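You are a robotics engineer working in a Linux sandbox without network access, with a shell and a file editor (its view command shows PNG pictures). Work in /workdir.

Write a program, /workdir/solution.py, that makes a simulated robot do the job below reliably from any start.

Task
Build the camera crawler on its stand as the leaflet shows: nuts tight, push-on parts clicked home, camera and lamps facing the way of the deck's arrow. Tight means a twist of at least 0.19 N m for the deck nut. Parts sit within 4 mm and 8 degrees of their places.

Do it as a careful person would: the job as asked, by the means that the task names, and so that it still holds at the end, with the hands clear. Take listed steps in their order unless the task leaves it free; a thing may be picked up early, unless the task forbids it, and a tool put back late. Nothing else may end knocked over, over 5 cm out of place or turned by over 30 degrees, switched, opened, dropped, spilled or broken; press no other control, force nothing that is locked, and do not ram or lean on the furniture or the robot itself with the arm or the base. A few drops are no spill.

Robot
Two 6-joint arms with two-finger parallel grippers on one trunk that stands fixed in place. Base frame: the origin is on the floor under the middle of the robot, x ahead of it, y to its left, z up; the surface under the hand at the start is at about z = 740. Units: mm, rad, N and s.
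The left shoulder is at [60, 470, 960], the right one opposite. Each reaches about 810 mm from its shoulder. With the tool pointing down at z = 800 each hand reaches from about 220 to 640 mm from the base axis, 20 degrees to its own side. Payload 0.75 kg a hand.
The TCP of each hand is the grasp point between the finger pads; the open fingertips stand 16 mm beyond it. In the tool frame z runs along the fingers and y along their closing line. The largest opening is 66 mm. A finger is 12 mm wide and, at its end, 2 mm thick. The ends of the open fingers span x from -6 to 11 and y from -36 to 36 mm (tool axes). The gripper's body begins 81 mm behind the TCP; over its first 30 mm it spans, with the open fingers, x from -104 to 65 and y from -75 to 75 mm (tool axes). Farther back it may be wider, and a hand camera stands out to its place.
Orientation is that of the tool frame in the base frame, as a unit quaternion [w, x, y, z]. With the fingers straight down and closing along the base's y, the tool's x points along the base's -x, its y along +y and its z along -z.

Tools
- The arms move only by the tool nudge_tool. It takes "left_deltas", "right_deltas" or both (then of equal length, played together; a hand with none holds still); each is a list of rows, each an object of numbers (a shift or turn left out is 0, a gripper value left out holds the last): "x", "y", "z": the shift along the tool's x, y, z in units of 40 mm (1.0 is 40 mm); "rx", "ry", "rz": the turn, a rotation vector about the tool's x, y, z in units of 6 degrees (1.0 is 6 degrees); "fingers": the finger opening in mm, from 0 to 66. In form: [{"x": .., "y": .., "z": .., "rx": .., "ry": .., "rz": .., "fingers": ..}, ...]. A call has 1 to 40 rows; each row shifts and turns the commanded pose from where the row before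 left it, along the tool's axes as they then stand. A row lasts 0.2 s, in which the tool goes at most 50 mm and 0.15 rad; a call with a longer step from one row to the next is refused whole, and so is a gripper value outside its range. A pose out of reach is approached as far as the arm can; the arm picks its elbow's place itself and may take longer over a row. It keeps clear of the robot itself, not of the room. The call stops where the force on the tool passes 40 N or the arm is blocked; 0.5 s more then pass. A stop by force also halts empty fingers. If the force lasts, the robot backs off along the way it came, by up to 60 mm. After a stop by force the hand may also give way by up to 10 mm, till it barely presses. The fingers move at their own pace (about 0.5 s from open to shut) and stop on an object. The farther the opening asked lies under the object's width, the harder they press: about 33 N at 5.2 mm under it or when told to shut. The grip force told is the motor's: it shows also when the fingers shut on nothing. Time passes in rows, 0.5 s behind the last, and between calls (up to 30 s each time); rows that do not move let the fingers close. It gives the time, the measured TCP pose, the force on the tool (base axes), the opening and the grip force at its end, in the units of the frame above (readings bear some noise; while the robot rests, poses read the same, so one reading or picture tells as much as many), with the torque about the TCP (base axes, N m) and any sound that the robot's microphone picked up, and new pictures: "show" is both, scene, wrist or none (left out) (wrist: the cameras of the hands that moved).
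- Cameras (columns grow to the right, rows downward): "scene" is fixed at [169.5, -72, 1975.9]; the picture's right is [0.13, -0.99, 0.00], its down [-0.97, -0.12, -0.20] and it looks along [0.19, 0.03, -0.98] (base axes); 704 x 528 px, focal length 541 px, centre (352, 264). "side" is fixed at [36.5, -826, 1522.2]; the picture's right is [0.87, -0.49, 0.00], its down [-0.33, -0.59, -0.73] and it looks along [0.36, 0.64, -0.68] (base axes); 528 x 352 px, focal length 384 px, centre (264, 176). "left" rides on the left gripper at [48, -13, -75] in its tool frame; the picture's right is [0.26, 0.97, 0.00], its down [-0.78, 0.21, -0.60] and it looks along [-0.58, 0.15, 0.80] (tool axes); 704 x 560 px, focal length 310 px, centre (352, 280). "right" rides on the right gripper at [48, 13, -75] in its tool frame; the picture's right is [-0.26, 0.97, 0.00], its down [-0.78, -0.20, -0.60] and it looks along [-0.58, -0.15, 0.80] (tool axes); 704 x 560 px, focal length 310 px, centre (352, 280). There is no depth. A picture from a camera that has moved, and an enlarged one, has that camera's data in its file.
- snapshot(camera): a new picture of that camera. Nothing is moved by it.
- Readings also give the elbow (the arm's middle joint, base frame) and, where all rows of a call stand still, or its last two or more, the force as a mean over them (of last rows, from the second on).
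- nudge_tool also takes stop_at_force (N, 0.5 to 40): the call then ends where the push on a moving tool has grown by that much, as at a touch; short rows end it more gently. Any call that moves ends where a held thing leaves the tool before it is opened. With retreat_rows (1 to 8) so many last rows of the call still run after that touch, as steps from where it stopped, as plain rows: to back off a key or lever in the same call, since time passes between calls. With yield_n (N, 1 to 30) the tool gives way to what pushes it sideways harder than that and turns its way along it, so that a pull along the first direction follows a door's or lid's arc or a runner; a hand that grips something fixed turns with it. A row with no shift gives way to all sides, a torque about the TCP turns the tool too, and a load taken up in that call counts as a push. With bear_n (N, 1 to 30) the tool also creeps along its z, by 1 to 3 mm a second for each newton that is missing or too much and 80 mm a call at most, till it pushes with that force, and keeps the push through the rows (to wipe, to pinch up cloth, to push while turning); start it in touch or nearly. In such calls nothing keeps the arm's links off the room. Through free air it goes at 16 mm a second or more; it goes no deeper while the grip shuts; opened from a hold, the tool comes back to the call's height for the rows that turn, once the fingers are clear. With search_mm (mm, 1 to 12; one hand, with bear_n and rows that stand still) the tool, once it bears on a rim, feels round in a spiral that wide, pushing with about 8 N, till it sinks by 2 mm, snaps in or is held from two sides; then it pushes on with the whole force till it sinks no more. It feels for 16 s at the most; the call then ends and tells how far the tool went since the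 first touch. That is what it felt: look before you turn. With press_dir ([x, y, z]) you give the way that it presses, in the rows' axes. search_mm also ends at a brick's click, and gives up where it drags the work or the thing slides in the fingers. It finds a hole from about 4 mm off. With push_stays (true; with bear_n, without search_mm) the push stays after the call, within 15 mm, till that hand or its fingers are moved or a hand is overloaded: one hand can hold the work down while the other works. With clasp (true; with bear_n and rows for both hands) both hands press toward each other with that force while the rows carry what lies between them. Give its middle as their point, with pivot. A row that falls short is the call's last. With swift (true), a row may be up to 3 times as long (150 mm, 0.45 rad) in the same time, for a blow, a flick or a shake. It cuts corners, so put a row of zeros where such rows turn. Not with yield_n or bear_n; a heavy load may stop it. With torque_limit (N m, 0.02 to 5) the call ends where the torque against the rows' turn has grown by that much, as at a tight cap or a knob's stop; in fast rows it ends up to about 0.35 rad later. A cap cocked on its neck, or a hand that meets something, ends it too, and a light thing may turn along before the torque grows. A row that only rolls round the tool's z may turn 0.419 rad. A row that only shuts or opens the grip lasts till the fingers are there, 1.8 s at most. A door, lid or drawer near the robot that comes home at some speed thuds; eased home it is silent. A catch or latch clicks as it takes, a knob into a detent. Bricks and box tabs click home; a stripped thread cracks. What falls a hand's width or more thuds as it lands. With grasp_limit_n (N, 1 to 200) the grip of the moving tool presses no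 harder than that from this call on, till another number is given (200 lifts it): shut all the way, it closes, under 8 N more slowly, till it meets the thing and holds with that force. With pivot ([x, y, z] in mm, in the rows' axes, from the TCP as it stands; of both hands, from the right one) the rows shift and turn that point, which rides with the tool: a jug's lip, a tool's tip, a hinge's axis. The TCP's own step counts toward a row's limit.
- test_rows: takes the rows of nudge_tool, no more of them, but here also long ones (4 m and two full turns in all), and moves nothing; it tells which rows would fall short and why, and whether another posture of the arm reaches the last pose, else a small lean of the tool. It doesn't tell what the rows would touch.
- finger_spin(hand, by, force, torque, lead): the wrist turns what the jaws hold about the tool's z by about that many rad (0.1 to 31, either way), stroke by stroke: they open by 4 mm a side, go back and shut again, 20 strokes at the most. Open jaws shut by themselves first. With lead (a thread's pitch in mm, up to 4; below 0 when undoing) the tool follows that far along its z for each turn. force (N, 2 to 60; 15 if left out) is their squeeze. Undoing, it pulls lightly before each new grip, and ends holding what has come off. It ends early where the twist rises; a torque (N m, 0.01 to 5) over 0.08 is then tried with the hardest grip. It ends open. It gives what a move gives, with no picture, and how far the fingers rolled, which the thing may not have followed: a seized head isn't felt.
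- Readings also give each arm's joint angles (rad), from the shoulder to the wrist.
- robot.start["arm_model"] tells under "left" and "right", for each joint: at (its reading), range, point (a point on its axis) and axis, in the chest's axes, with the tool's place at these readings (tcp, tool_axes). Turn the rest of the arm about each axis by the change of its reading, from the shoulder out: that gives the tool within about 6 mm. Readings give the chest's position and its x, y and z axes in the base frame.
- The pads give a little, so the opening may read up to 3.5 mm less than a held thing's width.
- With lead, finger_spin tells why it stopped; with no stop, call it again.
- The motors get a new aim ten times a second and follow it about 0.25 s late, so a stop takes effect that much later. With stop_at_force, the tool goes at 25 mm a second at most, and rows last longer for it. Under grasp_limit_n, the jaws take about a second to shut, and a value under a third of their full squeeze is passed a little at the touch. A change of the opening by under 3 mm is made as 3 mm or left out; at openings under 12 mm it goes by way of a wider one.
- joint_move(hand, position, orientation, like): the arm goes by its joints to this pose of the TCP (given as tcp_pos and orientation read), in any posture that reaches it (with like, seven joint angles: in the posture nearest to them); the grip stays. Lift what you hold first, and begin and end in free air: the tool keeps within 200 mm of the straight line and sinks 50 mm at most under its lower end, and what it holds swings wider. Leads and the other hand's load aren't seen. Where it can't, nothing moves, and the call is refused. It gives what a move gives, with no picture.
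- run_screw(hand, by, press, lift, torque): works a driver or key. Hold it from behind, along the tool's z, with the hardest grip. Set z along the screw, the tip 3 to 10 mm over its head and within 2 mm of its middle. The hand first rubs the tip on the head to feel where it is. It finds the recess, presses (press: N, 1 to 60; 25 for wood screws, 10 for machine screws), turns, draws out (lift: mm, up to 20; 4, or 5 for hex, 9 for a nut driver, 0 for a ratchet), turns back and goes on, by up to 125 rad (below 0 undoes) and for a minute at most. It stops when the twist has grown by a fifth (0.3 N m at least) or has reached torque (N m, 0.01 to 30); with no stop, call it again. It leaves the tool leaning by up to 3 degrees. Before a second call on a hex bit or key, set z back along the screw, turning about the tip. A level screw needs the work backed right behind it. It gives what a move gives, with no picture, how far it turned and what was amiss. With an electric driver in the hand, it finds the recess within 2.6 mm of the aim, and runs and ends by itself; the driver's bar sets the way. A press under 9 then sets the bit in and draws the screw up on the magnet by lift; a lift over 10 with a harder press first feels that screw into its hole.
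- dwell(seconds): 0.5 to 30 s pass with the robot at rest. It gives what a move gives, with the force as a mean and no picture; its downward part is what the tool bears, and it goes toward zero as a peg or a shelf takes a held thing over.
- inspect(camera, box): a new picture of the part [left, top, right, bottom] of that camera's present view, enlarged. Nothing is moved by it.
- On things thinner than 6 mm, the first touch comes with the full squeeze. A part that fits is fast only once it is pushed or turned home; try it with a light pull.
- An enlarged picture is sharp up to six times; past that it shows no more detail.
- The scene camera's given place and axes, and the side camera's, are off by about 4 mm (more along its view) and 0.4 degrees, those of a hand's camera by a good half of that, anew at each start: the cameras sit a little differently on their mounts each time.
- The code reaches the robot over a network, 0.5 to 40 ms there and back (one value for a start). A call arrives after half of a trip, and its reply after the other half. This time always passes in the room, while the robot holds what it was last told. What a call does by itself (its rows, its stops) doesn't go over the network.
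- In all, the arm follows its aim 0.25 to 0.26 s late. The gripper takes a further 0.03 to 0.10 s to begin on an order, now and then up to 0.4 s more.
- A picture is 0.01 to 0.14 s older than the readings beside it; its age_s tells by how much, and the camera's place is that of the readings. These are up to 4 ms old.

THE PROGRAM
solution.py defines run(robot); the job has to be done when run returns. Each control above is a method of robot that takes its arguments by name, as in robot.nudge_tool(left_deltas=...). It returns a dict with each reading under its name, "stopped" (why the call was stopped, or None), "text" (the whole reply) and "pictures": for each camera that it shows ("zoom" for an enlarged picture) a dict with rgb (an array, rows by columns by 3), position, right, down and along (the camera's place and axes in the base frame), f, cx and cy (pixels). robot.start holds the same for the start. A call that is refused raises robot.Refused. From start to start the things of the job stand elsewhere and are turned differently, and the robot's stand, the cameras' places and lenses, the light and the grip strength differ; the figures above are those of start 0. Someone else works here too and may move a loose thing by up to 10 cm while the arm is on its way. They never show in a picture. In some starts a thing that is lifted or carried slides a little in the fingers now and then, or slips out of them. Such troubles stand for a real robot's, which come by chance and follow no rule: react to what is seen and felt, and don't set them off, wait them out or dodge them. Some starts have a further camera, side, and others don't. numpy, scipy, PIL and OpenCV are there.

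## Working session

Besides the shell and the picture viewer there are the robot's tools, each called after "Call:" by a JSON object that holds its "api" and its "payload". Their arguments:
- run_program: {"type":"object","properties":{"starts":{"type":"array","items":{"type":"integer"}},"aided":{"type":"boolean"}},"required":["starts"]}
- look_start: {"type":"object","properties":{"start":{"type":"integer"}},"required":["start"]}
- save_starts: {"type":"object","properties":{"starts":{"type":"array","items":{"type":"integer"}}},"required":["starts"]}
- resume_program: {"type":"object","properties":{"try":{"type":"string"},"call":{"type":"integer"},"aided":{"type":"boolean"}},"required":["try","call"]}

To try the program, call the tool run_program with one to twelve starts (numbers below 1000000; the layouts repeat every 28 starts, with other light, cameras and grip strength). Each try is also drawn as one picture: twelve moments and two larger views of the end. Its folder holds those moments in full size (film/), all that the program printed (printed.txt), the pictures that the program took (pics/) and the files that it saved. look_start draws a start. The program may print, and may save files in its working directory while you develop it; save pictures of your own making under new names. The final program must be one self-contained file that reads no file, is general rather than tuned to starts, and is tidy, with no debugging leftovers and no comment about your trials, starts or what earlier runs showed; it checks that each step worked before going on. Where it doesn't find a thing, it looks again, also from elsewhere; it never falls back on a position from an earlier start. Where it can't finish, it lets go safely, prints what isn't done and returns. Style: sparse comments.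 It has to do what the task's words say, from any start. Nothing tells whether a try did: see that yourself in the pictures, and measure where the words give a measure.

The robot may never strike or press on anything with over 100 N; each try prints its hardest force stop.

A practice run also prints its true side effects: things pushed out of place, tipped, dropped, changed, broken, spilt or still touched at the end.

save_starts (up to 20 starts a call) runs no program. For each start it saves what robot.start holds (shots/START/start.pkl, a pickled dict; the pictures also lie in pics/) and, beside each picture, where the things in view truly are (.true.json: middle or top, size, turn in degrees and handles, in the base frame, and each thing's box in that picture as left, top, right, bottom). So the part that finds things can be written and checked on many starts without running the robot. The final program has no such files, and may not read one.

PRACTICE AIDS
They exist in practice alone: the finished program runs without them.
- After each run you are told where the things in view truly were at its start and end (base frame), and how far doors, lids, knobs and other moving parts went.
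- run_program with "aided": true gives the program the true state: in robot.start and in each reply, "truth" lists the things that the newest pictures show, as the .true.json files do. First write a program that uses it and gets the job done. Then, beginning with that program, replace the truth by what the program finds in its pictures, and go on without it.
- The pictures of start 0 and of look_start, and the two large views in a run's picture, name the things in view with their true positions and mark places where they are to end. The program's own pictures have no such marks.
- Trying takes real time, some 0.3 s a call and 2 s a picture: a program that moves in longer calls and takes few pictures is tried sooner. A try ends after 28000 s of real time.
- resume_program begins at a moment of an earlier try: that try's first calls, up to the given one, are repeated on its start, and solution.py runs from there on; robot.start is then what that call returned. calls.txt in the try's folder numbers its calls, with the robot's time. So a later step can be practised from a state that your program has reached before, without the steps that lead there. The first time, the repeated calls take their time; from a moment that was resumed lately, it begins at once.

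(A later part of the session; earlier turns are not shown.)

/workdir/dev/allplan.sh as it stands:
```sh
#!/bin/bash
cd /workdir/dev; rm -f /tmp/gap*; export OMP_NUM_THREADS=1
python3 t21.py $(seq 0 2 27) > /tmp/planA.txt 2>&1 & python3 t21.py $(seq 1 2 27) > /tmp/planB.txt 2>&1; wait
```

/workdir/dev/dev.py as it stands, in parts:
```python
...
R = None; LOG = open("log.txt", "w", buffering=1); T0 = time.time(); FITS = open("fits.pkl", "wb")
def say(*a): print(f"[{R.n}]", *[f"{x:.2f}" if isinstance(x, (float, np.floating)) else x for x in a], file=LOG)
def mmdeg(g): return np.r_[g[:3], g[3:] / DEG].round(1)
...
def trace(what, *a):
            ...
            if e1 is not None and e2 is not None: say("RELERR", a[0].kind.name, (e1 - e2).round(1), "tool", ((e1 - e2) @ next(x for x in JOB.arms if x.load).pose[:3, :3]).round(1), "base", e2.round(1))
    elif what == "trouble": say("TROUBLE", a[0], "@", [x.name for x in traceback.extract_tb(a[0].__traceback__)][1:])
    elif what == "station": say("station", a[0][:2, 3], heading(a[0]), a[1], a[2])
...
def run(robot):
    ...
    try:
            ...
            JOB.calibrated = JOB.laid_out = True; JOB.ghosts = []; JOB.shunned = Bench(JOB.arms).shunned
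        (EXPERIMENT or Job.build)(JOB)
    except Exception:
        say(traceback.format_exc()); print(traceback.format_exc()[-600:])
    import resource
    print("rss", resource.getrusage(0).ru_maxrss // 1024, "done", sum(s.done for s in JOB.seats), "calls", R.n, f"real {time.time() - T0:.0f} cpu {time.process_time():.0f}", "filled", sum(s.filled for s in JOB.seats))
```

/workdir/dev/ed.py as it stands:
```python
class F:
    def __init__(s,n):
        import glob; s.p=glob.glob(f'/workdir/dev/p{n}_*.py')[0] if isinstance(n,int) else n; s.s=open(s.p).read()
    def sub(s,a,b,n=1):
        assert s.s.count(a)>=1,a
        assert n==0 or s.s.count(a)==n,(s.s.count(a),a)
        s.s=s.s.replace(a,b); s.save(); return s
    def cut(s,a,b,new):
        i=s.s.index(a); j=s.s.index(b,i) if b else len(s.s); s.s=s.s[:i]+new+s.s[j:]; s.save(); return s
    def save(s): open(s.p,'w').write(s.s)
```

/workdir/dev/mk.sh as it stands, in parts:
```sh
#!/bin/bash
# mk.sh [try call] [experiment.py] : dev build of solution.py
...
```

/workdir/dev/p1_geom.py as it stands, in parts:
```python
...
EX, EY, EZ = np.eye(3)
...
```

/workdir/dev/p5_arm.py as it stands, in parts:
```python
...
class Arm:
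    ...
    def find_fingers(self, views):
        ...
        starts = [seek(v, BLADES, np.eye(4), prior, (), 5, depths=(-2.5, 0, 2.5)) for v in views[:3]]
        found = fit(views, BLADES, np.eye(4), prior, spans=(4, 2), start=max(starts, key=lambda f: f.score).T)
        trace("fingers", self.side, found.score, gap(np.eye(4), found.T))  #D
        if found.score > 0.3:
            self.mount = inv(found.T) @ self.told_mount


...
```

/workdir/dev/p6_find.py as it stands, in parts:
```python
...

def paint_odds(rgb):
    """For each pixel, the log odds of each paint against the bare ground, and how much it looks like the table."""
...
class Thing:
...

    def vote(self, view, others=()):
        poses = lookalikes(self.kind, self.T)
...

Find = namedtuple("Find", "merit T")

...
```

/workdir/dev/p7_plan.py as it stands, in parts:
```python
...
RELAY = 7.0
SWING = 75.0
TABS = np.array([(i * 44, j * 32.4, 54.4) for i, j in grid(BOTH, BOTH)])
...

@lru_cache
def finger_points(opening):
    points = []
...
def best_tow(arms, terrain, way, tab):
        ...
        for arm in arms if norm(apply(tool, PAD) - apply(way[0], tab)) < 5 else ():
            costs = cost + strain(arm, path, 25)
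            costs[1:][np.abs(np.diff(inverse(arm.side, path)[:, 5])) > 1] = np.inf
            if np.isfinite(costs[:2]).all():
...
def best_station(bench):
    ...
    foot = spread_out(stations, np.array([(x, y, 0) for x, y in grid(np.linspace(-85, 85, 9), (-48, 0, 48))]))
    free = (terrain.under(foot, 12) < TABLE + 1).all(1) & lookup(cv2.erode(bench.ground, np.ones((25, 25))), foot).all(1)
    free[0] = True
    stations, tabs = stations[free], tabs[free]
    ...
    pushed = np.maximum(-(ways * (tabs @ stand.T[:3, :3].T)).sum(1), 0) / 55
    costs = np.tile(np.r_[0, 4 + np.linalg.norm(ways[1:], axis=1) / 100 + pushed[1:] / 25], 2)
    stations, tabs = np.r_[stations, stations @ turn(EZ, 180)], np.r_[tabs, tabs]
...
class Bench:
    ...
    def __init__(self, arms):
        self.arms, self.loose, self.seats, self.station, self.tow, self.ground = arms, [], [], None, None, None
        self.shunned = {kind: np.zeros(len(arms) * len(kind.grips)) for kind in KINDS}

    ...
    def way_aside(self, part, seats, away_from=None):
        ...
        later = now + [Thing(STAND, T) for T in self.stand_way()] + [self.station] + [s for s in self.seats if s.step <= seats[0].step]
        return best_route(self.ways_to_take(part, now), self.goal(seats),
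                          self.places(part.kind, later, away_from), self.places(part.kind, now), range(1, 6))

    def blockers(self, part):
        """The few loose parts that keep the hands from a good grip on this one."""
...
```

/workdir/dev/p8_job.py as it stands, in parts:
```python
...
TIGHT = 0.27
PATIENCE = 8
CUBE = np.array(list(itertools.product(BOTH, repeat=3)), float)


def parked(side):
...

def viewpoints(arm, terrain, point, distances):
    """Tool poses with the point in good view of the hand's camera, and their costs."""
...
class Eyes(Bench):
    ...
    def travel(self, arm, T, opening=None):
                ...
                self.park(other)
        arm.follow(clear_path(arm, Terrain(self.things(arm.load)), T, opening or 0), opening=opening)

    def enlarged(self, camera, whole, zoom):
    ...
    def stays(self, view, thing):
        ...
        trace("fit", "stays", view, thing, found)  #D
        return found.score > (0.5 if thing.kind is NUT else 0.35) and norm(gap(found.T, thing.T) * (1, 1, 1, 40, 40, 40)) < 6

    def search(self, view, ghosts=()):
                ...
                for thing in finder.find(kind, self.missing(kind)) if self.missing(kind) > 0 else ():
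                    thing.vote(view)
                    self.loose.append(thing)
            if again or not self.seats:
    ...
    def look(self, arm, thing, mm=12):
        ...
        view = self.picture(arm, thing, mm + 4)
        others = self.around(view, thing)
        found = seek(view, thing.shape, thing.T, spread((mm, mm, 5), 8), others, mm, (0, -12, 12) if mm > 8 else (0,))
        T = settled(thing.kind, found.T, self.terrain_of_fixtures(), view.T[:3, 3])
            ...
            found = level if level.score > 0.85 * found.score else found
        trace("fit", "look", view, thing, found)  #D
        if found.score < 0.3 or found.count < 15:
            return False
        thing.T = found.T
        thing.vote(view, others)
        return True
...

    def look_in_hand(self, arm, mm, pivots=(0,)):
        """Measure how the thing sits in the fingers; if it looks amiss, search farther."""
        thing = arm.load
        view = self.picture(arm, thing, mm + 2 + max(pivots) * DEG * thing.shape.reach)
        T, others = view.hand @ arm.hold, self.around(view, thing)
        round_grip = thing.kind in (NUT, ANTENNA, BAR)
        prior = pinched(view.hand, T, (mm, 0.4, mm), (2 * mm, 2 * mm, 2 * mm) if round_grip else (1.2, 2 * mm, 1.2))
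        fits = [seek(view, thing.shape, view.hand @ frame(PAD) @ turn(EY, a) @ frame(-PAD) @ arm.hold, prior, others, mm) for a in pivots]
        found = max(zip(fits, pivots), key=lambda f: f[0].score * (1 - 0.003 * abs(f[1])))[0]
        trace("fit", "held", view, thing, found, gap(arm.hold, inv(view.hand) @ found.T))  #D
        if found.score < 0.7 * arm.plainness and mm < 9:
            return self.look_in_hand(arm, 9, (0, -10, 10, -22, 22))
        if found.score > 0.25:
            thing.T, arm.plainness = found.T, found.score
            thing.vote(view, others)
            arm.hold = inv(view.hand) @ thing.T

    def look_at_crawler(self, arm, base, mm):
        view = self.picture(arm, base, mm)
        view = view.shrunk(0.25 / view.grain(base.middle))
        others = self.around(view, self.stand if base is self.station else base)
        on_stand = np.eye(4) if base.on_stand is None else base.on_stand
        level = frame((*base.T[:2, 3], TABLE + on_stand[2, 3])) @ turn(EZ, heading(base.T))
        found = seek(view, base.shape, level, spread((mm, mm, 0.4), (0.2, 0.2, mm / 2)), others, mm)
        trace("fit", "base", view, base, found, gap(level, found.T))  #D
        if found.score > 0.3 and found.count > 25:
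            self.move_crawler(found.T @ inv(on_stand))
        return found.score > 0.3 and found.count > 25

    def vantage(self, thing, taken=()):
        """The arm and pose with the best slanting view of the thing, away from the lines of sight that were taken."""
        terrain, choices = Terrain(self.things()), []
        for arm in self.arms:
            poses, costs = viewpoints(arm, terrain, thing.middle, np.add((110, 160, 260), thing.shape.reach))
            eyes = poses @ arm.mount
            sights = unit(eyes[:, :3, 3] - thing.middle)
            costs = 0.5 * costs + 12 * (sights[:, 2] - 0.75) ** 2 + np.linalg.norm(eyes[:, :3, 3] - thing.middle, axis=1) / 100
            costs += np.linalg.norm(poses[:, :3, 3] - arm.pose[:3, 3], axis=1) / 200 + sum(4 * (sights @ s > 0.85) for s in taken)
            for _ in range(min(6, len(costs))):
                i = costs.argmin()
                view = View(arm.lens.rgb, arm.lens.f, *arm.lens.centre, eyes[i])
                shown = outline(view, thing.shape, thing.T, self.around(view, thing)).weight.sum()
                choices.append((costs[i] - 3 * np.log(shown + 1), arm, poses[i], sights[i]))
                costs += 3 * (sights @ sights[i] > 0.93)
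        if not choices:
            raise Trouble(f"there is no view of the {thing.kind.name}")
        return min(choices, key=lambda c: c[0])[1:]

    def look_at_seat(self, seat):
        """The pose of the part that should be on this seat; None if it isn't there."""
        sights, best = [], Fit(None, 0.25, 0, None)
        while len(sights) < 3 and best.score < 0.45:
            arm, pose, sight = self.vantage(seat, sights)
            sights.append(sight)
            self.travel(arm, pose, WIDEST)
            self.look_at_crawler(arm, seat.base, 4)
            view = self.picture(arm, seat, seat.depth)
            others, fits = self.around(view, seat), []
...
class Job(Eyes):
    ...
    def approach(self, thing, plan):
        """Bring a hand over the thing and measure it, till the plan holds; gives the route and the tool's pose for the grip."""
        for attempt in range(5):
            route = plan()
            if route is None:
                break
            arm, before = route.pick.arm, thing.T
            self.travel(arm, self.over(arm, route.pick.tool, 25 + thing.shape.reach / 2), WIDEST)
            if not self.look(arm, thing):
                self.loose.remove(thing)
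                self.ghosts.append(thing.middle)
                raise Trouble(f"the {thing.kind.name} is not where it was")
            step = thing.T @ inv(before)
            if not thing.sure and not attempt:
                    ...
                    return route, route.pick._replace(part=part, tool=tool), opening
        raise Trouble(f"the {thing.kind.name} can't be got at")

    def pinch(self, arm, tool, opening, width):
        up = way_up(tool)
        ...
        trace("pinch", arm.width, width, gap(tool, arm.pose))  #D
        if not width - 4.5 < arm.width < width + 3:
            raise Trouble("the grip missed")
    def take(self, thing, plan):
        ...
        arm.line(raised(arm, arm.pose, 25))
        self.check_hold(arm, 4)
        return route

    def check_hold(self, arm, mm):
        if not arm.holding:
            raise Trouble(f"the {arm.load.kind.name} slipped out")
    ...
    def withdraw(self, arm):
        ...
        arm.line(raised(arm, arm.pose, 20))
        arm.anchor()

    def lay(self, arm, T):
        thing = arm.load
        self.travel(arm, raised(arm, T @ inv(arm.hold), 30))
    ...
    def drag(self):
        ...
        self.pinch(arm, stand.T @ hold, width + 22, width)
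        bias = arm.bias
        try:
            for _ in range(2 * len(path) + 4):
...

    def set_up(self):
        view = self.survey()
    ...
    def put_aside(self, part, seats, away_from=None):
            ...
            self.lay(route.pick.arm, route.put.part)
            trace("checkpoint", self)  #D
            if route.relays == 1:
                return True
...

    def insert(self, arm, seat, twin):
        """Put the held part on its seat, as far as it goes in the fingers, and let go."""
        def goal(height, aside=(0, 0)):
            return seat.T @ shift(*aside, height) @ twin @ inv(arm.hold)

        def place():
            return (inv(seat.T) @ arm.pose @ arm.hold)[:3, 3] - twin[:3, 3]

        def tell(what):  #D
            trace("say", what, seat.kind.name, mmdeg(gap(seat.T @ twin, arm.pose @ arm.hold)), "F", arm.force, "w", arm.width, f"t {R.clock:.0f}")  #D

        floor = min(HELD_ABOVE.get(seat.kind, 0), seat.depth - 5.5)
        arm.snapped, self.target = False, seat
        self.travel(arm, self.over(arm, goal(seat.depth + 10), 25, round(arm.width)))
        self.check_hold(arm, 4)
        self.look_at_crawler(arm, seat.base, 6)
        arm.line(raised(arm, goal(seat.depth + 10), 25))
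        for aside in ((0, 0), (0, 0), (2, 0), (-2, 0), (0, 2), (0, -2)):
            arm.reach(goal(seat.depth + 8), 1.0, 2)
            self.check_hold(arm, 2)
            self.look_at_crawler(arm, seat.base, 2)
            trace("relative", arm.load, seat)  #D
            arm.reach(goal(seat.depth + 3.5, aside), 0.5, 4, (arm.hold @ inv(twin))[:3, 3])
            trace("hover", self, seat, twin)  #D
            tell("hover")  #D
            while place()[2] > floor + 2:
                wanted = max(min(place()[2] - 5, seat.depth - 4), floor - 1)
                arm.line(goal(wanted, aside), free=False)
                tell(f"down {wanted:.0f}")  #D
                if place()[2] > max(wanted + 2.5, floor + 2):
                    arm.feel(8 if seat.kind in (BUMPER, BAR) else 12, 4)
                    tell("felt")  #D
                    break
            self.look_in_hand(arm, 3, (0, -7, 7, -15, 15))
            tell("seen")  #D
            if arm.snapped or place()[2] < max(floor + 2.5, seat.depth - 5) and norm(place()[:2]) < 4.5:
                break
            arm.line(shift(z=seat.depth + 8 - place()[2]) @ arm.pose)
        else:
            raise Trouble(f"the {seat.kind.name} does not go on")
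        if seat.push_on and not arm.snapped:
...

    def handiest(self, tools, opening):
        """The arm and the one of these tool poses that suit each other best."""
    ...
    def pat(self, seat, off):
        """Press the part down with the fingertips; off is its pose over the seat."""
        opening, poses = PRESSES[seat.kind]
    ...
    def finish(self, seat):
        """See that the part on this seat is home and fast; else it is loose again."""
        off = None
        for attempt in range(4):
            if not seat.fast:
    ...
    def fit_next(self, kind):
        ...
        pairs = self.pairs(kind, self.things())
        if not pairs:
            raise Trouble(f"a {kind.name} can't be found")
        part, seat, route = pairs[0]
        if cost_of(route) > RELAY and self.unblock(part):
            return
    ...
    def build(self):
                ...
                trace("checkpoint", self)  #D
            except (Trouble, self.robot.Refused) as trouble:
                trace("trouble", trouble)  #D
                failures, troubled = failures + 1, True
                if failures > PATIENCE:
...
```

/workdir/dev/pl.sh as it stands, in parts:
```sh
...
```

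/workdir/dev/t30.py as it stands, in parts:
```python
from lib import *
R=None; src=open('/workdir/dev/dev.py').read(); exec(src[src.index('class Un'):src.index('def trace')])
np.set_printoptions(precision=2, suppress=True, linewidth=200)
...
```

```bash
cd /workdir/dev; cat > /tmp/e2.py <<'EOF'
import sys; sys.path.insert(0,'/workdir/dev')
from ed import F
f=F(6)
f.sub('''def paint_odds(rgb):''','''def fit_lying(view, kind, T, terrain, others, mm):
    """Fit a thing that lies about, and most likely on level ground."""
    found = seek(view, kind.shape, T, spread((mm, mm, 5), 8), others, mm, (0, -12, 12) if mm > 8 else (0,))
    T = settled(kind, found.T, terrain, view.T[:3, 3])
    if T is None:
        return found
    level = fit([view], kind.shape, T, spread((3, 3, 0.4), (0.5, 0.5, 5)), others, (6, 3))
    sunk = apply(T, kind.shape.skin)[:, 2].min() - apply(found.T, kind.shape.skin)[:, 2].min() > 2.5
    return level if level.score > (0.6 if sunk else 0.85) * found.score else found


def paint_odds(rgb):''')
f.cut("    def vote(self, view, others=()):","Find = namedtuple",'''    def vote(self, view, others=(), terrain=None):
        """Weigh the lookalike poses by the view and take the likeliest; given the terrain, the thing lies on it."""
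        def laid(T):
            rest = settled(self.kind, T, terrain, view.T[:3, 3])
            return fit_lying(view, self.kind, T if rest is None else rest, terrain, others, 4)

        poses = lookalikes(self.kind, self.T)
        if len(poses) > 1:
            evidence = np.zeros(len(poses))
            if terrain and self.kind is LAMP:
                poses, scores, _, _ = zip(*map(laid, poses))
                evidence = 5 * (np.array(scores) - max(scores))
            evidence += [marked(view, self.kind, T, others) for T in poses]
            self.votes += min(1.0, 0.4 / view.grain(self.middle)) * evidence
            best = int(self.votes.argmax())
            self.T, self.votes = poses[best], np.roll(self.votes, -best)
            if terrain and best:
                self.T = laid(self.T).T


''')
f=F(8)
f.sub("""                    thing.vote(view)
""","""                    thing.vote(view, self.around(view, thing), self.terrain_of_fixtures())
""")
f.cut("        others = self.around(view, thing)\n        found = seek(view, thing.shape, thing.T, spread((mm, mm, 5), 8)","        trace(\"fit\", \"look\"",'''        others, terrain = self.around(view, thing), self.terrain_of_fixtures()
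        found = fit_lying(view, thing.kind, thing.T, terrain, others, mm)
''')
f.sub("""        if found.score < 0.3 or found.count < 15:
            return False
        thing.T = found.T
        thing.vote(view, others)""","""        if found.score < (0.22 if thing.kind is STAND else 0.3) or found.count < 15:
            return False
        thing.T = found.T
        thing.vote(view, others, terrain)""")
f.sub("""        arm.follow(clear_path(arm, Terrain(self.things(arm.load)), T, opening or 0), opening=opening)
""","""        arm.anchor()
        arm.follow(clear_path(arm, Terrain(self.things(arm.load)), T, opening or 0), opening=opening)
        arm.sag = arm.bias
""")
f.sub("""        return found.score > (0.5 if thing.kind is NUT else 0.35) and""","""        return found.score > {NUT: 0.5, STAND: 0.22}.get(thing.kind, 0.35) and""")
EOF
python3 /tmp/e2.py; grep CHECKPOINT ../runs/035_start1009/log.txt | head -8 | cut -c1-60;  grep CHECKPOINT ../runs/035_start1028/log.txt | head -8| cut -c1-60; grep -E "fit stays stand|fit look stand" ../runs/035*/log.txt | cut -c1-130
```

```text
[44] CHECKPOINT 0 clock 121.4 real 117 cpu 48
[44] CHECKPOINT 0 clock 121.4 real 143 cpu 61
[69] CHECKPOINT 0 clock 192.1 real 176 cpu 71
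[91] CHECKPOINT 0 clock 230.9 real 192 cpu 73
[113] CHECKPOINT 0 clock 263.9 real 205 cpu 75
[137] CHECKPOINT 0 clock 303.4 real 223 cpu 79
[161] CHECKPOINT 0 clock 344.5 real 239 cpu 82
[161] CHECKPOINT 0 clock 344.5 real 239 cpu 82
[48] CHECKPOINT 0 clock 161.1 real 128 cpu 46
[48] CHECKPOINT 0 clock 161.1 real 150 cpu 58
[71] CHECKPOINT 0 clock 224.1 real 178 cpu 67
[100] CHECKPOINT 0 clock 269.9 real 198 cpu 71
[124] CHECKPOINT 0 clock 309.0 real 215 cpu 75
[149] CHECKPOINT 0 clock 350.8 real 233 cpu 78
[149] CHECKPOINT 0 clock 350.8 real 234 cpu 79
[182] CHECKPOINT 0 clock 392.3 real 266 cpu 94
../runs/035_start1009/log.txt:[163] fit look stand 0.34 457 [ 0.9 -0.   0.2 -0.1  0.  -0.2] at [450.4  43.  740. ] 
../runs/035_start1009/log.txt:[201] fit stays stand 0.45 450 [-0.3 -0.2 -0.7  0.1 -0.1  1. ] at [408.   19.9 739.1] 
../runs/035_start1009/log.txt:[203] fit look stand 0.33 370 [-1.8 -1.7  0.2  0.   0.1  1.1] at [406.5  18.3 740. ] 
../runs/035_start1009/log.txt:[236] fit stays stand 0.19 453 [ 0.9 -0.9  0.1 -0.1  0.1 -1.2] at [357.6 -35.4 740. ] 
../runs/035_start1013/log.txt:[118] fit stays stand 0.43 502 [ 0.3 -0.3  0.2 -0.3 -0.  -0.1] at [523.9  24.5 740.1] 
../runs/035_start1020/log.txt:[193] fit look stand 0.38 219 [ 1.  -0.2  0.4  0.   0.2  0.2] at [518.   44.6 740.1] 
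../runs/035_start1020/log.txt:[225] fit stays stand 0.48 494 [ 0.8  2.4 -1.8  0.1 -0.4 -0.6] at [438.4  35.8 739.2] 
../runs/035_start1020/log.txt:[227] fit look stand 0.38 420 [ 2.1  1.8 -0.6 -0.1 -0.  -0.5] at [439.6  35.2 740.3] 
../runs/035_start1020/log.txt:[262] fit stays stand 0.17 514 [3.5 0.5 0.7 0.2 0.2 1.4] at [360.5  16.9 741.8] 
../runs/035_start1020/log.txt:[264] fit look stand 0.34 476 [ 2.1 -0.5  0.4 -0.2  0.2  0.1] at [369.7  16.7 740.4] 
../runs/035_start1020/log.txt:[296] fit stays stand 0.42 487 [-0.3 -0.7 -1.3  0.2 -0.4  0.9] at [347.3  -8.6 739.9] 
../runs/035_start1020/log.txt:[298] fit look stand 0.35 372 [-1.   0.3 -1.2  0.1 -0.3  0.6] at [346.6  -7.6 740. ] 
../runs/035_start1020/log.txt:[339] fit stays stand 0.22 454 [ 1.2 -0.3  0.   0.9  0.1  1.4] at [307.2 -47.9 741.3] 
../runs/035_start1020/log.txt:[405] fit look stand 0.38 249 [ 2.   0.6 -7.3 -1.5  0.4 -0.5] at [312.5 -47.1 741.6] 
../runs/035_start1020/log.txt:[437] fit look stand 0.36 292 [-0.3 -3.  -1.3  2.3 -0.1  1.3] at [300.2 -48.9 740.1] 
../runs/035_start1028/log.txt:[152] fit look stand 0.32 363 [ 0.  -0.   0.4 -0.   0.3  0.1] at [516.4 -26.5 740.1] 
../runs/035_start1028/log.txt:[182] fit stays stand 0.13 481 [-1.2  4.2 -0.2 -0.9  0.2 -1. ] at [466.5 -64.7 739.9] 
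../runs/035_start1028/log.txt:[184] fit look stand 0.37 432 [0.2 0.8 0.1 0.1 0.  0. ] at [457.4 -73.5 740.1] 
../runs/035_start1028/log.txt:[223] fit stays stand 0.33 533 [ 5.1 -1.8 -0.   0.4  2.3 -1. ] at [396.2 -33.6 740.6] 
```

```bash
cd /workdir/dev; grep -c "fit_lying" p6_find.py p8_job.py; python3 - <<'EOF'
import sys; sys.path.insert(0,'/workdir/dev')
from ed import F
F(8).sub("{NUT: 0.5, STAND: 0.22}.get(thing.kind, 0.35)","{NUT: 0.5, STAND: 0.3}.get(thing.kind, 0.35)")
F('/workdir/dev/dev.py').sub("        (EXPERIMENT or Job.build)(JOB)","""        if RESUME and RESUME[0] < '036':
            for a in JOB.arms: a.sag = np.array([0, -0.022, -0.012, 0, 0, 0]) if a.adrift else a.bias
            for t in JOB.loose + JOB.seats:
                if t.kind is LAMP: t.votes = np.array([t.votes[0], 0, t.votes[1], 0])
        (EXPERIMENT or Job.build)(JOB)""")
EOF
cat > x.py <<'EOF'
def EXPERIMENT(self):
    stand, tab = self.stand, self.tow[0]
    before = stand.T
    arm, grip, path = best_tow(self.arms, Terrain(self.things(stand)), self.stand_way(), tab)
    self.travel(arm, self.over(arm, path[0], 60), WIDEST)
    self.look(arm, stand)
    hold, width = inv(before) @ path[0], STAND.widths[grip]
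    self.pinch(arm, stand.T @ hold, width + 22, width)
    out = unit((arm.pose[:3, 3] - shoulder(arm.side)) * (1, 1, 0)); tang = np.cross(EZ, out) * -SIDES[arm.side]
    say("arm", arm.side, "r", norm((arm.pose[:3, 3] - shoulder(arm.side))[:2]), "sag", arm.sag * 1e3)
    for name, d, forces in (("tang", tang, (6, 9, 12, 14, 16, 18, 20, 22, 24, 27)), ("back", -tang, (12, 16, 20, 24)), ("diag", unit(tang - out), (8, 12, 16, 20, 24)), ("rad", -out, (8, 12, 16, 20, 24))):
        T0 = arm.pose
        for F in forces:
            ahead = arm.give(F * d, PAD)
            try:
                arm.send(arm.rows_to(arm.solve(T0) - arm.offsets + arm.sag + ahead + np.clip(ahead, -FRICTION, FRICTION)) + [{}] * 3)
            except Trouble as e:
                say("stopped", e); break
            g = gap(T0, arm.pose)
            say(name, F, "lead", mmdeg(gap(forward(arm.side, arm.joints), forward(arm.side, arm.aim - arm.sag))), "went", mmdeg(g), "F", arm.force, "w", arm.width)
            if norm(g[:3]) > 25: break
        arm.follow([arm.q], free=False)
    arm.grip(width + 22); self.withdraw(arm); self.look(arm, stand)
EOF
./mk.sh 035_start1009 161 x.py
```

```text
p6_find.py:2
p8_job.py:1
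```

Call:
{"api": "resume_program", "payload": {"try": "035_start1009", "call": 161, "aided": true}}

```text
start 1009: the program ran to its end; ended at 400 s after 40 calls; force stops 0; side effects: none; picture: runs/036_start1009/film.png
truly, at the start (base frame, mm): work stand middle [453.0, 37.0, 768.0], turned -178.0 degrees; crawler chassis middle [398.0, 450.0, 779.0], turned -162.0 degrees; drive wheel unit middle [581.0, -318.0, 787.0], turned -23.0 degrees; drive wheel unit middle [479.0, -289.0, 787.0], turned -90.0 degrees; drive wheel unit middle [569.0, -201.0, 787.0], turned -90.0 degrees; drive wheel unit middle [425.0, -494.0, 768.0], turned 2.0 degrees; battery pack middle [376.0, 254.0, 762.0], turned -86.0 degrees; crawler bumper middle [295.0, -328.0, 759.0], turned 173.0 degrees; crawler bumper middle [520.0, -510.0, 750.0], turned 147.0 degrees; crawler deck middle [506.0, 239.0, 765.0], turned 122.0 degrees; roll bar middle [467.0, -363.0, 799.0], turned 0.0 degrees; roll bar middle [467.0, -409.0, 799.0], turned 0.0 degrees; radio receiver middle [316.0, 310.0, 761.0], turned 84.0 degrees; mast camera middle [624.0, -434.0, 769.0], turned -50.0 degrees; deck nut middle [546.0, -73.0, 752.0], turned 67.0 degrees; deck nut middle [359.0, -110.0, 752.0], turned -58.0 degrees
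truly, at the end (base frame, mm): work stand middle [462.0, 50.0, 768.0], turned -179.0 degrees; crawler chassis middle [398.0, 450.0, 779.0], turned -162.0 degrees; drive wheel unit middle [581.0, -318.0, 787.0], turned -23.0 degrees; drive wheel unit middle [479.0, -289.0, 787.0], turned -90.0 degrees; drive wheel unit middle [569.0, -201.0, 787.0], turned -90.0 degrees; drive wheel unit middle [425.0, -494.0, 768.0], turned 2.0 degrees; battery pack middle [376.0, 254.0, 762.0], turned -86.0 degrees; crawler bumper middle [295.0, -328.0, 759.0], turned 173.0 degrees; crawler bumper middle [520.0, -510.0, 750.0], turned 147.0 degrees; crawler deck middle [506.0, 239.0, 765.0], turned 122.0 degrees; roll bar middle [467.0, -363.0, 799.0], turned 0.0 degrees; roll bar middle [467.0, -409.0, 799.0], turned 0.0 degrees; radio receiver middle [316.0, 310.0, 761.0], turned 84.0 degrees; mast camera middle [547.0, 377.0, 769.0], turned 149.0 degrees; deck nut middle [546.0, -73.0, 752.0], turned 67.0 degrees; deck nut middle [311.0, -196.0, 761.0], turned -39.0 degrees
rss 137 done 0 calls 201 real 92 cpu 2 filled 0
```

```bash
cd /workdir/dev; cut -c1-200 ../runs/036_start1009/log.txt
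```

```text
[163] fit look stand 0.34 457 [ 0.7 -0.   0.2 -0.1  0.1 -0.2] at [450.1  43.1 740.1] 
[172] pinch 7.30 7.20 [-0.4  0.   0.2  0.3  0.3 -0.1]
[172] arm left r 579.46 sag [ 1.58 -6.32 -0.75 10.62 -5.35 -6.  ]
[173] tang 6 lead [-28.  -19.5   0.1  -0.8   1.5  -2.4] went [-0.4 -0.4  0.1  0.  -0.3 -0.1] F [-4.2 15.7  0.8] w 7.30
[174] tang 9 lead [-41.1 -27.5   0.2  -1.2   2.   -3.5] went [-0.5 -0.9  0.2  0.  -0.4 -0.1] F [ 3.2  9.8 -0.1] w 7.30
[175] tang 12 lead [-54.6 -35.3   0.4  -1.5   2.7  -4.7] went [-0.4 -1.3  0.2  0.  -0.5 -0.1] F [18.2 -5.1  1.3] w 7.30
[176] tang 14 lead [-60.5 -38.5   0.4  -1.8   2.9  -5.3] went [-3.7 -3.4  0.3  0.1 -0.4 -0.2] F [ 5.9 14.1 -0.3] w 7.30
[177] tang 16 lead [-64.4 -39.6   0.6  -1.9   2.9  -5.7] went [-8.7 -7.5  0.4 -0.1 -0.  -0.6] F [19.5 -1.3  2.8] w 7.30
[178] tang 18 lead [-73.5 -44.7   1.   -2.2   3.3  -6.5] went [-8.8 -7.6  0.4 -0.  -0.  -0.6] F [20.1  0.6  0.6] w 7.30
[179] tang 20 lead [-70.1 -39.8   0.9  -2.    3.1  -6.4] went [-21.2 -17.4   0.7  -0.5   0.5  -1.4] F [ 7.9 10.1 -6.8] w 7.30
[181] back 12 lead [48.1 36.5 -0.6  1.  -1.4  4.5] went [ 4.2  4.1 -0.3  0.8 -0.7  0.2] F [-19.8   5.6   0.3] w 7.30
[182] back 16 lead [48.5 40.6 -0.8  1.2 -1.4  4.8] went [19.1 14.1 -0.1  1.2 -1.2  1.5] F [ -4.8 -16.6   1.3] w 7.30
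[183] back 20 lead [46.7 42.1 -0.3  1.2 -1.6  4.8] went [36.4 26.6  0.1  1.6 -1.7  3. ] F [ -2.7 -19.2   1.4] w 7.30
[185] diag 8 lead [-30.  -12.7  -7.9   0.8   2.7  -2.5] went [-0.3 -0.6 -0.2  0.  -0.5 -0. ] F [ 16.2 -13.3   2. ] w 7.30
[186] diag 12 lead [-41.9 -19.1 -10.9   0.7   3.4  -3.5] went [-1.8 -0.1 -0.2  0.4 -0.2 -0.1] F [ 2.4 12.4  0.7] w 7.30
[187] diag 16 lead [-55.6 -24.3 -13.9   1.    4.4  -4.7] went [-1.7 -0.5 -0.2  0.4 -0.3 -0.1] F [21.8 -8.9  3.9] w 7.30
[188] diag 20 lead [-68.1 -28.8 -16.5   1.4   5.1  -5.6] went [-2.9 -1.2 -0.5  0.4 -0.1 -0.3] F [22.3 -5.7  4.7] w 7.30
[189] diag 24 lead [-76.4 -33.1 -17.6   1.3   5.5  -6.1] went [-8.6 -1.7 -2.3  0.8  0.5 -0.9] F [22.5 -4.2  5. ] w 7.30
[191] rad 8 lead [ -5.3   8.3 -10.4   2.2   1.9  -0. ] went [ 0.1 -0.1 -0.1 -0.1 -0.3 -0.1] F [ 11.9 -15.3   2.1] w 7.30
[192] rad 12 lead [ -6.2  11.  -15.    2.6   2.6   0. ] went [-1.   0.6  0.2  0.4 -0.3 -0.2] F [-4.1  3.3  0. ] w 7.30
[193] rad 16 lead [ -8.5  14.4 -19.1   3.4   3.2  -0. ] went [-0.9  0.5  0.2  0.4 -0.3 -0.2] F [ 13.4 -19.2   4.6] w 7.30
[194] rad 20 lead [ -9.5  15.9 -23.1   3.7   3.5   0.1] went [-2.1  2.4  0.   0.9  0.  -0.4] F [ 0.6 -2.5  2.7] w 7.50
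[195] rad 24 lead [-10.7  18.4 -26.    4.1   3.9   0.4] went [-2.7  3.2 -0.2  1.3  0.3 -0.7] F [ 0.9 -1.3  5.3] w 7.50
[201] fit look stand 0.32 392 [ 8.9 12.5 -0.1  0.   0.  -0.6] at [459.   55.6 740. ] 
```

```bash
cd /workdir/dev; cat > /tmp/e3.py <<'EOF'
import sys; sys.path.insert(0,'/workdir/dev')
from ed import F
f=F(7)
f.sub("SWING = 75.0","SWING = 95.0")
f.sub("""            costs = cost + strain(arm, path, 25)
""","""            out = (path[:, :2, 3] - shoulder(arm.side)[:2]) @ (1, 1j)
            costs = cost + strain(arm, path, 25) + 3 * ((out / (out[-1] - out[0] + 1e-6)).imag * abs(out[-1] - out[0]) * abs(out) / 580 ** 2) ** 2
""")
f.sub("""    free = (terrain.under(foot, 12) < TABLE + 1).all(1) & lookup(cv2.erode(bench.ground, np.ones((25, 25))), foot).all(1)
""","""    free = (terrain.under(foot, 12) < TABLE + 1).all(1) & lookup(cv2.erode(bench.ground, np.ones((41, 41))), foot).all(1)
    free &= stations[:, 0, 3] - np.abs(stations[:, 0, :2]) @ (125, 70) > TRUNK_FRONT + 30
""")
f.sub("np.r_[0, 4 + np.linalg.norm(ways[1:], axis=1) / 100","np.r_[0, 4 + 4 * bench.tows + np.linalg.norm(ways[1:], axis=1) / 100")
f.sub("""        self.shunned = {kind""","""        self.tows = 0
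        self.shunned = {kind""")
f.cut("        return best_route(self.ways_to_take(part, now), self.goal(seats),","    def blockers(",'''        start, places = self.ways_to_take(part, now), self.places(part.kind, later, away_from)
        route = best_route(start, self.goal(seats), places, self.places(part.kind, now), range(1, 6))
        if route is None and self.in_the_way(part, 0):
            route = best_route(start, places)
        return route

''')
f=F(8)
f.sub("if route.relays == 1:","if route.relays <= 1:")
f.sub('''def viewpoints(''','''def levelled(T, height=0.0):
    return frame((*T[:2, 3], TABLE + height)) @ turn(EZ, heading(T))


def viewpoints(''')
f.sub("PATIENCE = 8\n","""PATIENCE = 8
MOST_GIVE = np.array([0.125, 0.04, 0.06, 0.1, 0.06, 0.05])
PECKS = [r * np.array([np.cos(a), np.sin(a)]) for r, n in ((1.7, 6), (3.2, 8)) for a in np.arange(n) * 2 * np.pi / n]
""")
f.cut("        bias = arm.bias\n        try:","    def set_up(",'''        try:
            self.haul(arm, hold, apply(path[-1], PAD)[:2])
        except Trouble:
            self.tows += 1
        arm.bias = arm.sag
        arm.line(arm.pose, free=False)
        arm.grip(width + 22)
        arm.line(frame(25 * way_up(arm.pose)) @ arm.pose)
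        self.travel(arm, self.over(arm, stand.T @ hold, 60), WIDEST)
        if not self.look(arm, stand):
            raise Trouble("the stand was lost from view")
        if norm(apply(stand.T, tab)[:2] - self.tow[1]) < 15:
            self.tow = None
            self.plan_for(STAND.twin_near(stand.T, self.station.T))
        elif norm(apply(stand.T, tab) - apply(path[-1], PAD)) > 20:
            self.station = self.tow = None
            self.tows += 1

    def haul(self, arm, hold, goal):
        """Draw the pinched tab to the goal, stride by stride, leaning as far ahead as the soft joints need."""
        stand, tab, width, gone = self.stand, self.tow[0], arm.width, []
        ahead = unit(np.r_[goal - apply(arm.pose, PAD)[:2], 0])
        arm.bias = arm.sag + arm.give(11 * ahead, PAD)
        while (goal - apply(arm.pose, PAD)[:2]) @ ahead[:2] > 4:
            before = arm.pose
            arm.bias = arm.sag + np.clip(arm.bias - arm.sag, -MOST_GIVE, MOST_GIVE)
            arm.line(towing_way(stand.T, tab, goal)[1] @ hold)
            gone.append((arm.pose - before)[:3, 3] @ ahead)
            trace("drag", gap(stand.T @ hold, arm.pose), arm.force, arm.width, gone[-1], ((arm.bias - arm.sag) * 1e3).round())  #D
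            if arm.width < width - 4 or len(gone) > 5 and sum(gone[-4:]) < 5:
                raise Trouble("the stand does not follow")
            stand.T = towed(stand.T, tab, apply(arm.pose, PAD)[None, :2])[0]
            view, pin = arm.picture().shrunk(2), apply(stand.T, tab)
            found = max((fit([view], STAND.shape, stand.T, spread((6, 6, 0.5), (0.3, 0.3, 8)), self.around(view, stand),
                             start=frame(pin) @ turn(EZ, a) @ frame(-pin) @ stand.T) for a in (0, -4, 4, -8, 8)), key=lambda f: f.score)
            trace("fit", "tow", view, stand, found)  #D
            if found.score > 0.25:
                stand.T = levelled(found.T)

''')
f.cut("    def look_at_crawler(self","    def vantage(",'''    def look_at_crawler(self, arm, base, mm):
        """Measure the crawler by this part of it; tells whether that shows where it should be, or near there."""
        view = self.picture(arm, base, 15)
        view = view.shrunk(0.25 / view.grain(base.middle))
        others = self.around(view, self.stand if base is self.station else base)
        on_stand = np.eye(4) if base.on_stand is None else base.on_stand
        level, least = levelled(base.T, on_stand[2, 3]), {STAND: 0.28, CHASSIS: 0.48, DECK: 0.4}[base.kind]
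        found = seek(view, base.shape, level, spread((mm, mm, 0.4), (0.2, 0.2, mm / 2)), others, mm)
        if found.count > 60 and found.score < least + 0.08:
            far = seek(view, base.shape, level, spread((15, 15, 0.4), (0.2, 0.2, 8)), others, 15, (0, -3, 3, -6, 6))
            found = far if far.score > 1.1 * found.score else found
        trace("fit", "base", view, base, found, gap(level, found.T))  #D
        if found.score > least and found.count > 60:
            self.move_crawler(found.T @ inv(on_stand))
        return found.score > least and found.count > 60

    def shown(self, arm, tool, thing):
        """How much of the thing's outline the hand's camera would see from that pose."""
        view = View(arm.lens.rgb, arm.lens.f, *arm.lens.centre, tool @ arm.mount)
        view.hidden = [(finger_shape(round(arm.width if arm.load else WIDEST)), tool)]
        if arm.load:
            arm.load.T = tool @ arm.hold
        return outline(view, thing.shape, thing.T, self.around(view, self.stand if thing is self.station else thing)).weight.sum()

    def peeks(self, arm, base, hover):
        """Poses near the hover from which the base shows past the held part, the best first."""
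        terrain = Terrain(self.things(arm.load))
        points = np.vstack([finger_points(round(arm.width)), BODY, apply(arm.hold, arm.load.shape.skin)])
        if self.shown(arm, hover, base) > 130:
            yield hover
        poses = [raised(arm, shift(x, y) @ hover, 20) for x, y in grid(*[(-110, -55, 0, 55, 110)] * 2)]
        poses = [T for T in poses if terrain.room(apply(T, points), 18) > 15 and np.isfinite(strain(arm, T))]
        yield from sorted(poses, key=lambda T: norm(gap(T, hover)[:3]) - min(self.shown(arm, T, base), 300))[:2]

''')
f.cut("                view = View(arm.lens.rgb, arm.lens.f, *arm.lens.centre, eyes[i])","                costs += 3 * (sights",'''                choices.append((costs[i] - 3 * np.log(self.shown(arm, poses[i], thing) + 1), arm, poses[i], sights[i]))
''')
f.cut("    def look_at_seat(self, seat):","            arm, pose, sight",'''    def look_at_seat(self, seat, sights):
        """How the part lies over this seat, seen from other sides than the sights so far; None if it isn't there."""
        best = Fit(None, 0.25, 0, None)
        for _ in range(3):
''')
f.sub("""key=lambda f: f.score)
        return best.T
""","""key=lambda f: f.score)
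            if best.score > 0.45:
                break
        return best.T
""")
f.cut("    def look_in_hand(self","    def look_at_crawler(",'''    def look_in_hand(self, arm, mm, pivots=(0,)):
        """Measure how the thing sits in the fingers; if it looks amiss, search farther."""
        thing = arm.load
        view = self.picture(arm, thing, mm + 4 + max(pivots) * DEG * thing.shape.reach)
        T, others = view.hand @ arm.hold, self.around(view, thing)

        def search(mm, pivots):
            degrees = {NUT: 1.5, ANTENNA: 2 * mm, BAR: 2 * mm}.get(thing.kind, (1.2, 2 * mm, 1.2))
            prior = pinched(view.hand, T, (mm, 0.4, mm), degrees)
            fits = [(seek(view, thing.shape, view.hand @ frame(PAD) @ turn(EY, a) @ frame(-PAD) @ arm.hold, prior, others, mm), a)
                    for a in ((0,) if thing.kind is NUT else pivots)]
            return max(fits, key=lambda f: f[0].score * (1 - 0.003 * abs(f[1])))[0]

        found = search(mm, pivots)
        trace("fit", "held", view, thing, found, gap(arm.hold, inv(view.hand) @ found.T))  #D
        if found.score < 0.7 * arm.plainness:
            view = self.picture(arm, thing, 12 + 0.4 * thing.shape.reach)
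            far = search(9, (0, -10, 10, -22, 22))
            trace("fit", "heldfar", view, thing, far, gap(arm.hold, inv(view.hand) @ far.T))  #D
            found = far if far.score > 1.2 * found.score else found
        if found.score > 0.25:
            thing.T, arm.plainness = found.T, found.score
            thing.vote(view, others)
            arm.hold = inv(view.hand) @ thing.T

''')
f.cut("        for attempt in range(5):\n            route = plan()","            arm, before = route.pick.arm",'''        sights = []
        for attempt in range(6):
            route = plan()
            if route is None:
                arm, pose, sight = self.vantage(thing, sights)
                sights.append(sight)
                self.travel(arm, pose, WIDEST)
                if not self.look(arm, thing) or len(sights) > 2:
                    break
                continue
''')
f.sub("""        raise Trouble(f"the {thing.kind.name} can't be got at")

    def pinch""","""        self.loose.remove(thing)
        raise Trouble(f"the {thing.kind.name} can't be got at")

    def pinch""")
f.sub("if not width - 4.5 < arm.width < width + 3:","if not width - 4.5 < arm.width < width + 6:")
f.sub("""        self.check_hold(arm, 4)
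        return route
""","""        self.check_hold(arm, 4)
        if arm.width > kind.widths[pick.grip] + 3:
            raise Trouble(f"the {kind.name} is askew in the fingers")
        return route
""")
f.cut("    def insert(self, arm, seat, twin):","    def handiest(",'''    def insert(self, arm, seat, twin):
        """Put the held part on its seat, as far as it goes in the fingers, and let go."""
        def goal(height, aside=(0, 0)):
            return seat.T @ shift(*aside, height) @ twin @ inv(arm.hold)

        def place():
            return (inv(seat.T) @ arm.pose @ arm.hold)[:3, 3] - twin[:3, 3]

        def sink(aside):
            """Go down till the part stops; tells whether it has gone in."""
            while (level := place()[2]) > floor + 2:
                arm.line(goal(max(min(level - step, seat.depth - step + 1), floor - 1), aside), free=False)
                tell("down")  #D
                if level - place()[2] < step / 3:
                    break
            return place()[2] < max(floor + 2, seat.depth - 4.5)

        def peck(aside):
            arm.line(goal(place()[2] + 3, aside), free=False)
            return sink(aside)

        def tell(what):  #D
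            trace("say", what, seat.kind.name, mmdeg(gap(seat.T @ twin, arm.pose @ arm.hold)), "F", arm.force, "w", arm.width, f"t {R.clock:.0f}")  #D

        floor, step = min(HELD_ABOVE.get(seat.kind, 0), seat.depth - 5.5), 3 if seat.kind is BUMPER else 4.5
        arm.snapped, self.target = False, seat
        for aside in ((0, 0), (0, 0), (2, 0), (-2, 0), (0, 2), (0, -2)):
            for pose in self.peeks(arm, seat.base, self.over(arm, goal(seat.depth + 10), 25, round(arm.width))):
                self.travel(arm, pose)
                self.check_hold(arm, 4)
                if self.look_at_crawler(arm, seat.base, 6):
                    break
            else:
                raise Trouble("the crawler is not where it was")
            self.travel(arm, raised(arm, goal(seat.depth + 10), 25))
            arm.reach(goal(seat.depth + 8), 1.0, 2)
            self.check_hold(arm, 2)
            self.look_at_crawler(arm, seat.base, 2)
            trace("relative", arm.load, seat)  #D
            arm.reach(goal(seat.depth + 3.5, aside), 0.5, 4, (arm.hold @ inv(twin))[:3, 3])
            trace("hover", self, seat, twin)  #D
            tell("hover")  #D
            if not sink(aside):
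                if seat.kind in (BUMPER, BAR):
                    any(peck(aside + off) for off in PECKS)
                else:
                    arm.feel(12, 4)
                    tell("felt")  #D
            self.look_in_hand(arm, 3, (0, -7, 7, -15, 15))
            tell("seen")  #D
            inside = place()[2] < max(floor + 2.5, seat.depth - 5) and norm(place()[:2]) < 4.5
            if inside and seat.push_on and not arm.snapped:
                arm.press(25, arm.hold[:3, 3], apply(goal(-5), arm.hold[:3, 3])[2])
                inside = place()[2] < 4
            if inside or arm.snapped:
                break
            self.back_out(arm, seat.depth + 12 - place()[2])
        else:
            raise Trouble(f"the {seat.kind.name} does not go on")
        part = arm.load
        self.let_go(arm)
        self.loose.remove(part)
        seat.filled, seat.fast, self.target = True, arm.snapped, None

    def back_out(self, arm, height):
        arm.line(shift(z=height) @ arm.pose)
        arm.line(raised(arm, arm.pose, 20))

''')
f.sub('''        """Press the part down with the fingertips; off is its pose over the seat."""''','''        """Press the part down with the fingertips; off is its pose over the seat. Tells whether they got down to its top's place."""''')
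f.sub("""        self.withdraw(arm)
        seat.fast = seat.fast or arm.snapped
""","""        over = apply(inv(seat.T) @ arm.pose, TIP)[2] - top[2]
        trace("say", "pat", over)  #D
        self.withdraw(arm)
        seat.fast = seat.fast or arm.snapped
        return abs(over) < 2.5
""")
f.cut("        off = None\n        for attempt in range(4):","            trace(\"checkpoint\", self)  #D\n        seat.filled = False",'''        off, sights, down = None, [], 0
        for attempt in range(4):
            if not seat.fast:
                off = self.look_at_seat(seat, sights)
            trace("truth", seat)  #D
            home = off is not None and abs(off[2, 3]) < (6 if down else 2.5) and angle(off[:3, 2], EZ) < 4.5 and norm(off[:2, 3]) < 3.5
            if seat.fast or home and seat.kind is not NUT and down >= 3 * seat.push_on:
                seat.done = True
                return
            if off is None or attempt == 3:
                break
            if seat.kind is NUT and off[2, 3] < 9:
                self.tighten(seat)
            else:
                down += self.pat(seat, off)
''')
f.sub("""        if not pairs:
            raise Trouble(f"a {kind.name} can't be found")
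        part, seat, route = pairs[0]
""","""        if not pairs:
            raise Missing(f"a {kind.name} can't be found")
        part, seat, route = min(pairs, key=lambda pair: not self.in_the_way(pair[0], 0))
""")
f.sub("failures, troubled = failures + 1, True","failures, troubled = failures + (3 if isinstance(trouble, Missing) else 1), True")
F(5).sub('''@lru_cache
def finger_shape''','''class Missing(Trouble):
    """A thing was looked for everywhere, in vain."""


@lru_cache
def finger_shape''')
F('/workdir/dev/dev.py').sub("            for a in JOB.arms: a.sag","            JOB.tows = 0\n            for a in JOB.arms: a.sag")
EOF
python3 /tmp/e3.py; grep -n "def in_the_way" -A6 p7_plan.py; ./mk.sh
```

```text
475:    def in_the_way(self, part, step):
476-        """Whether the stand, or the crawler up to that step, would meet the part."""
477-        way, points = self.stand_way(), apply(part.T, part.shape.skin)
478-        return bool(len(way) > 2 and within(way, points, 99, 62).any() or within(way[-1:], points, 100, 60).any()
479-                    or step > 2 and (Terrain([s for s in self.seats if s.step <= step]).under(points, 12) > TABLE + 1).any())
480-
481-    def misplaced(self):
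```

```bash
cd /workdir/dev; cat > /tmp/e4.py <<'EOF'
import sys; sys.path.insert(0,'/workdir/dev')
from ed import F
f=F(8)
f.sub("""        self.loose.remove(thing)
        raise Trouble(f"the {thing.kind.name} can't be got at")""","""        if not self.in_the_way(thing, 0):
            self.loose.remove(thing)
        raise Trouble(f"the {thing.kind.name} can't be got at")""")
f.sub("if found.count > 60 and found.score < least + 0.08:","if found.count > 100 and found.score < least + 0.08:")
f.sub("""        best = Fit(None, 0.25, 0, None)
        for _ in range(3):
""","""        best, there = Fit(None, 0.25, 0, None), False
        base = next((s for s in self.seats if s.kind is DECK and s.done), seat.base)
        for _ in range(3):
""")
f.sub("            self.look_at_crawler(arm, seat.base, 4)\n","            there |= self.look_at_crawler(arm, base, 4)\n")
f.sub("""            if best.score > 0.45:
                break
        return best.T
""","""            if best.score > 0.45:
                return best.T
        if not there:
            raise Trouble("the crawler is not where it was")
        return best.T
""")
f.sub("""        try:
            self.haul(arm, hold, apply(path[-1], PAD)[:2])
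        except Trouble:
            self.tows += 1
""","""        with suppress(Trouble):
            self.haul(arm, hold, apply(path[-1], PAD)[:2])
""")
f.sub("""            except (Trouble, self.robot.Refused) as trouble:""","""            except (Trouble, ValueError, self.robot.Refused) as trouble:""")
f.s+='''
    def stand_down(self):
        """Put down what is held, or else let go of it where it is, and park the arms."""
        with suppress(Trouble, ValueError, self.robot.Refused):
            self.empty_hands()
        for arm in self.arms:
            with suppress(Trouble, ValueError, self.robot.Refused):
                if arm.load:
                    arm.line(shift(z=-Terrain(self.things(arm.load)).room(apply(arm.pose @ arm.hold, arm.load.shape.skin))) @ arm.pose)
                    self.let_go(arm)
                self.park(arm)


def run(robot):
    job = Job(robot)
    try:
        job.build()
    except (Trouble, ValueError, robot.Refused) as trouble:
        print(f"Stopped: {trouble}.")
    finally:
        job.stand_down()
        undone = [seat.kind.name for seat in job.seats if not seat.done] if job.seats else ["everything"]
        print(f"Not done: {', '.join(undone)}." if undone else "The crawler is built.")
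'''
f.save()
F('/workdir/dev/dev.py').sub("""        say(traceback.format_exc()); print(traceback.format_exc()[-600:])
""","""        say(traceback.format_exc()); print(traceback.format_exc()[-300:])
    if not EXPERIMENT: JOB.stand_down()
""").sub("""[x.name for x in traceback.extract_tb(a[0].__traceback__)][1:])""","""[x.name for x in traceback.extract_tb(a[0].__traceback__)][1:], "" if isinstance(a[0], Trouble) else traceback.format_exc())""")
EOF
python3 /tmp/e4.py; head -16 p1_geom.py
```

```text
import itertools
from collections import namedtuple
from functools import cached_property, lru_cache

import cv2
import numpy as np
from scipy.optimize import least_squares, linear_sum_assignment
from scipy.spatial import ConvexHull, cKDTree
from scipy.spatial.transform import Rotation

EX, EY, EZ = np.eye(3)
DEG = np.pi / 180
TABLE = 740.0


# ---------------------------------------------------------------- frames
```

```bash
cd /workdir/dev; sed -i 's/^from collections import namedtuple/from collections import namedtuple\nfrom contextlib import suppress/' p1_geom.py
time ./allplan.sh; ./pl.sh | cut -c1-150
```

```text
Still running in the background as job /tmp/bash_jobs.1000/d921687935c2 (pid 9624).
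```

```bash
cat /tmp/bash_jobs.1000/d921687935c2/stdout /tmp/bash_jobs.1000/d921687935c2/stderr | cut -c1-150
```

```text
0: [505.  -6.] 63 -> [356.  -7.] 15  25 legs 29+14s
rss MB 399
 rss MB 399
rss MB 401
 rss MB 401
1: [461.  38.] 2 -> [365. -35.] -179  21 legs 25+12s
2: [569. 165.] 95 -> [384.  72.] 72  28 legs 35+13s
3: [527.  38.] 59 -> [334.  14.] 115  25 legs 33+14s
4: [517.  29.] 90 -> [384. -35.] 73  26 legs 32+16s
5: [527.  12.] 90 -> [408.  27.] 61  29 legs 41+12s
6: [504.  53.] 171 -> [384. -54.] -0  23 legs 25+14s
7: [530.  57.] 168 -> [387. -40.] -5  29 legs 38+12s
8: [527. 128.] 86 -> [419.  58.] 46  35 legs 55+15s
9: [511. 121.] 90 -> [398.  76.] 49  31 legs 45+20s
10: [565. 142.] 114 -> [381.  58.] 77  27 legs 39+15s
11: [560. 326.] 160 -> [490. 329.] -3  28 legs 32+19s
12: [520.  40.] -6 -> [358.  -3.] -151  22 legs 26+13s
13: [492.  57.] 45 -> [356. -25.] 15  23 legs 29+15s
14: [577. 259.] 167 -> [474. 296.] 1  27 legs 31+22s
15: [577.  41.] 156 -> [408.  37.] 13  32 legs 47+17s
16: [586.  -8.] 36 -> [404. -39.] -4  24 legs 32+13s
17: [530. 141.] 78 -> [366.  70.] 25  30 legs 41+21s
18: [494. 206.] 31 -> [332. 101.] 85  26 legs 38+16s
19: [500.  32.] 72 -> [383.  24.] 106  24 legs 33+15s
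20: [519. -25.] -1 -> [408. -46.] -13  26 legs 32+13s
21: [552. 109.] 166 -> [391.  43.] -14  27 legs 33+13s
22: [572. -81.] 50 -> [403. -55.] -2  25 legs 29+13s
23: [616. 164.] 172 -> [467.  76.] 36  NOROUTE(mast camera [ 474. -411.  760.] r1 take 1) 27 legs 39+16s
24: [504. 157.] -1 -> [430. 102.] 26  28 legs 35+17s
25: [524. 137.] 23 -> [362.  23.] -174  NOROUTE(deck nut [849. 344. 752.] r1 take inf) NOROUTE(antenna [ 396. -142.  795.] r0 take 0) 20 legs 29+14s
26: [551.  81.] 54 -> [412.  68.] 47  27 legs 37+15s
27: [599. 149.] 87 -> [404.  52.] 69  28 legs 36+12s

real	11m53.283s
user	22m11.483s
sys	0m45.632s
```

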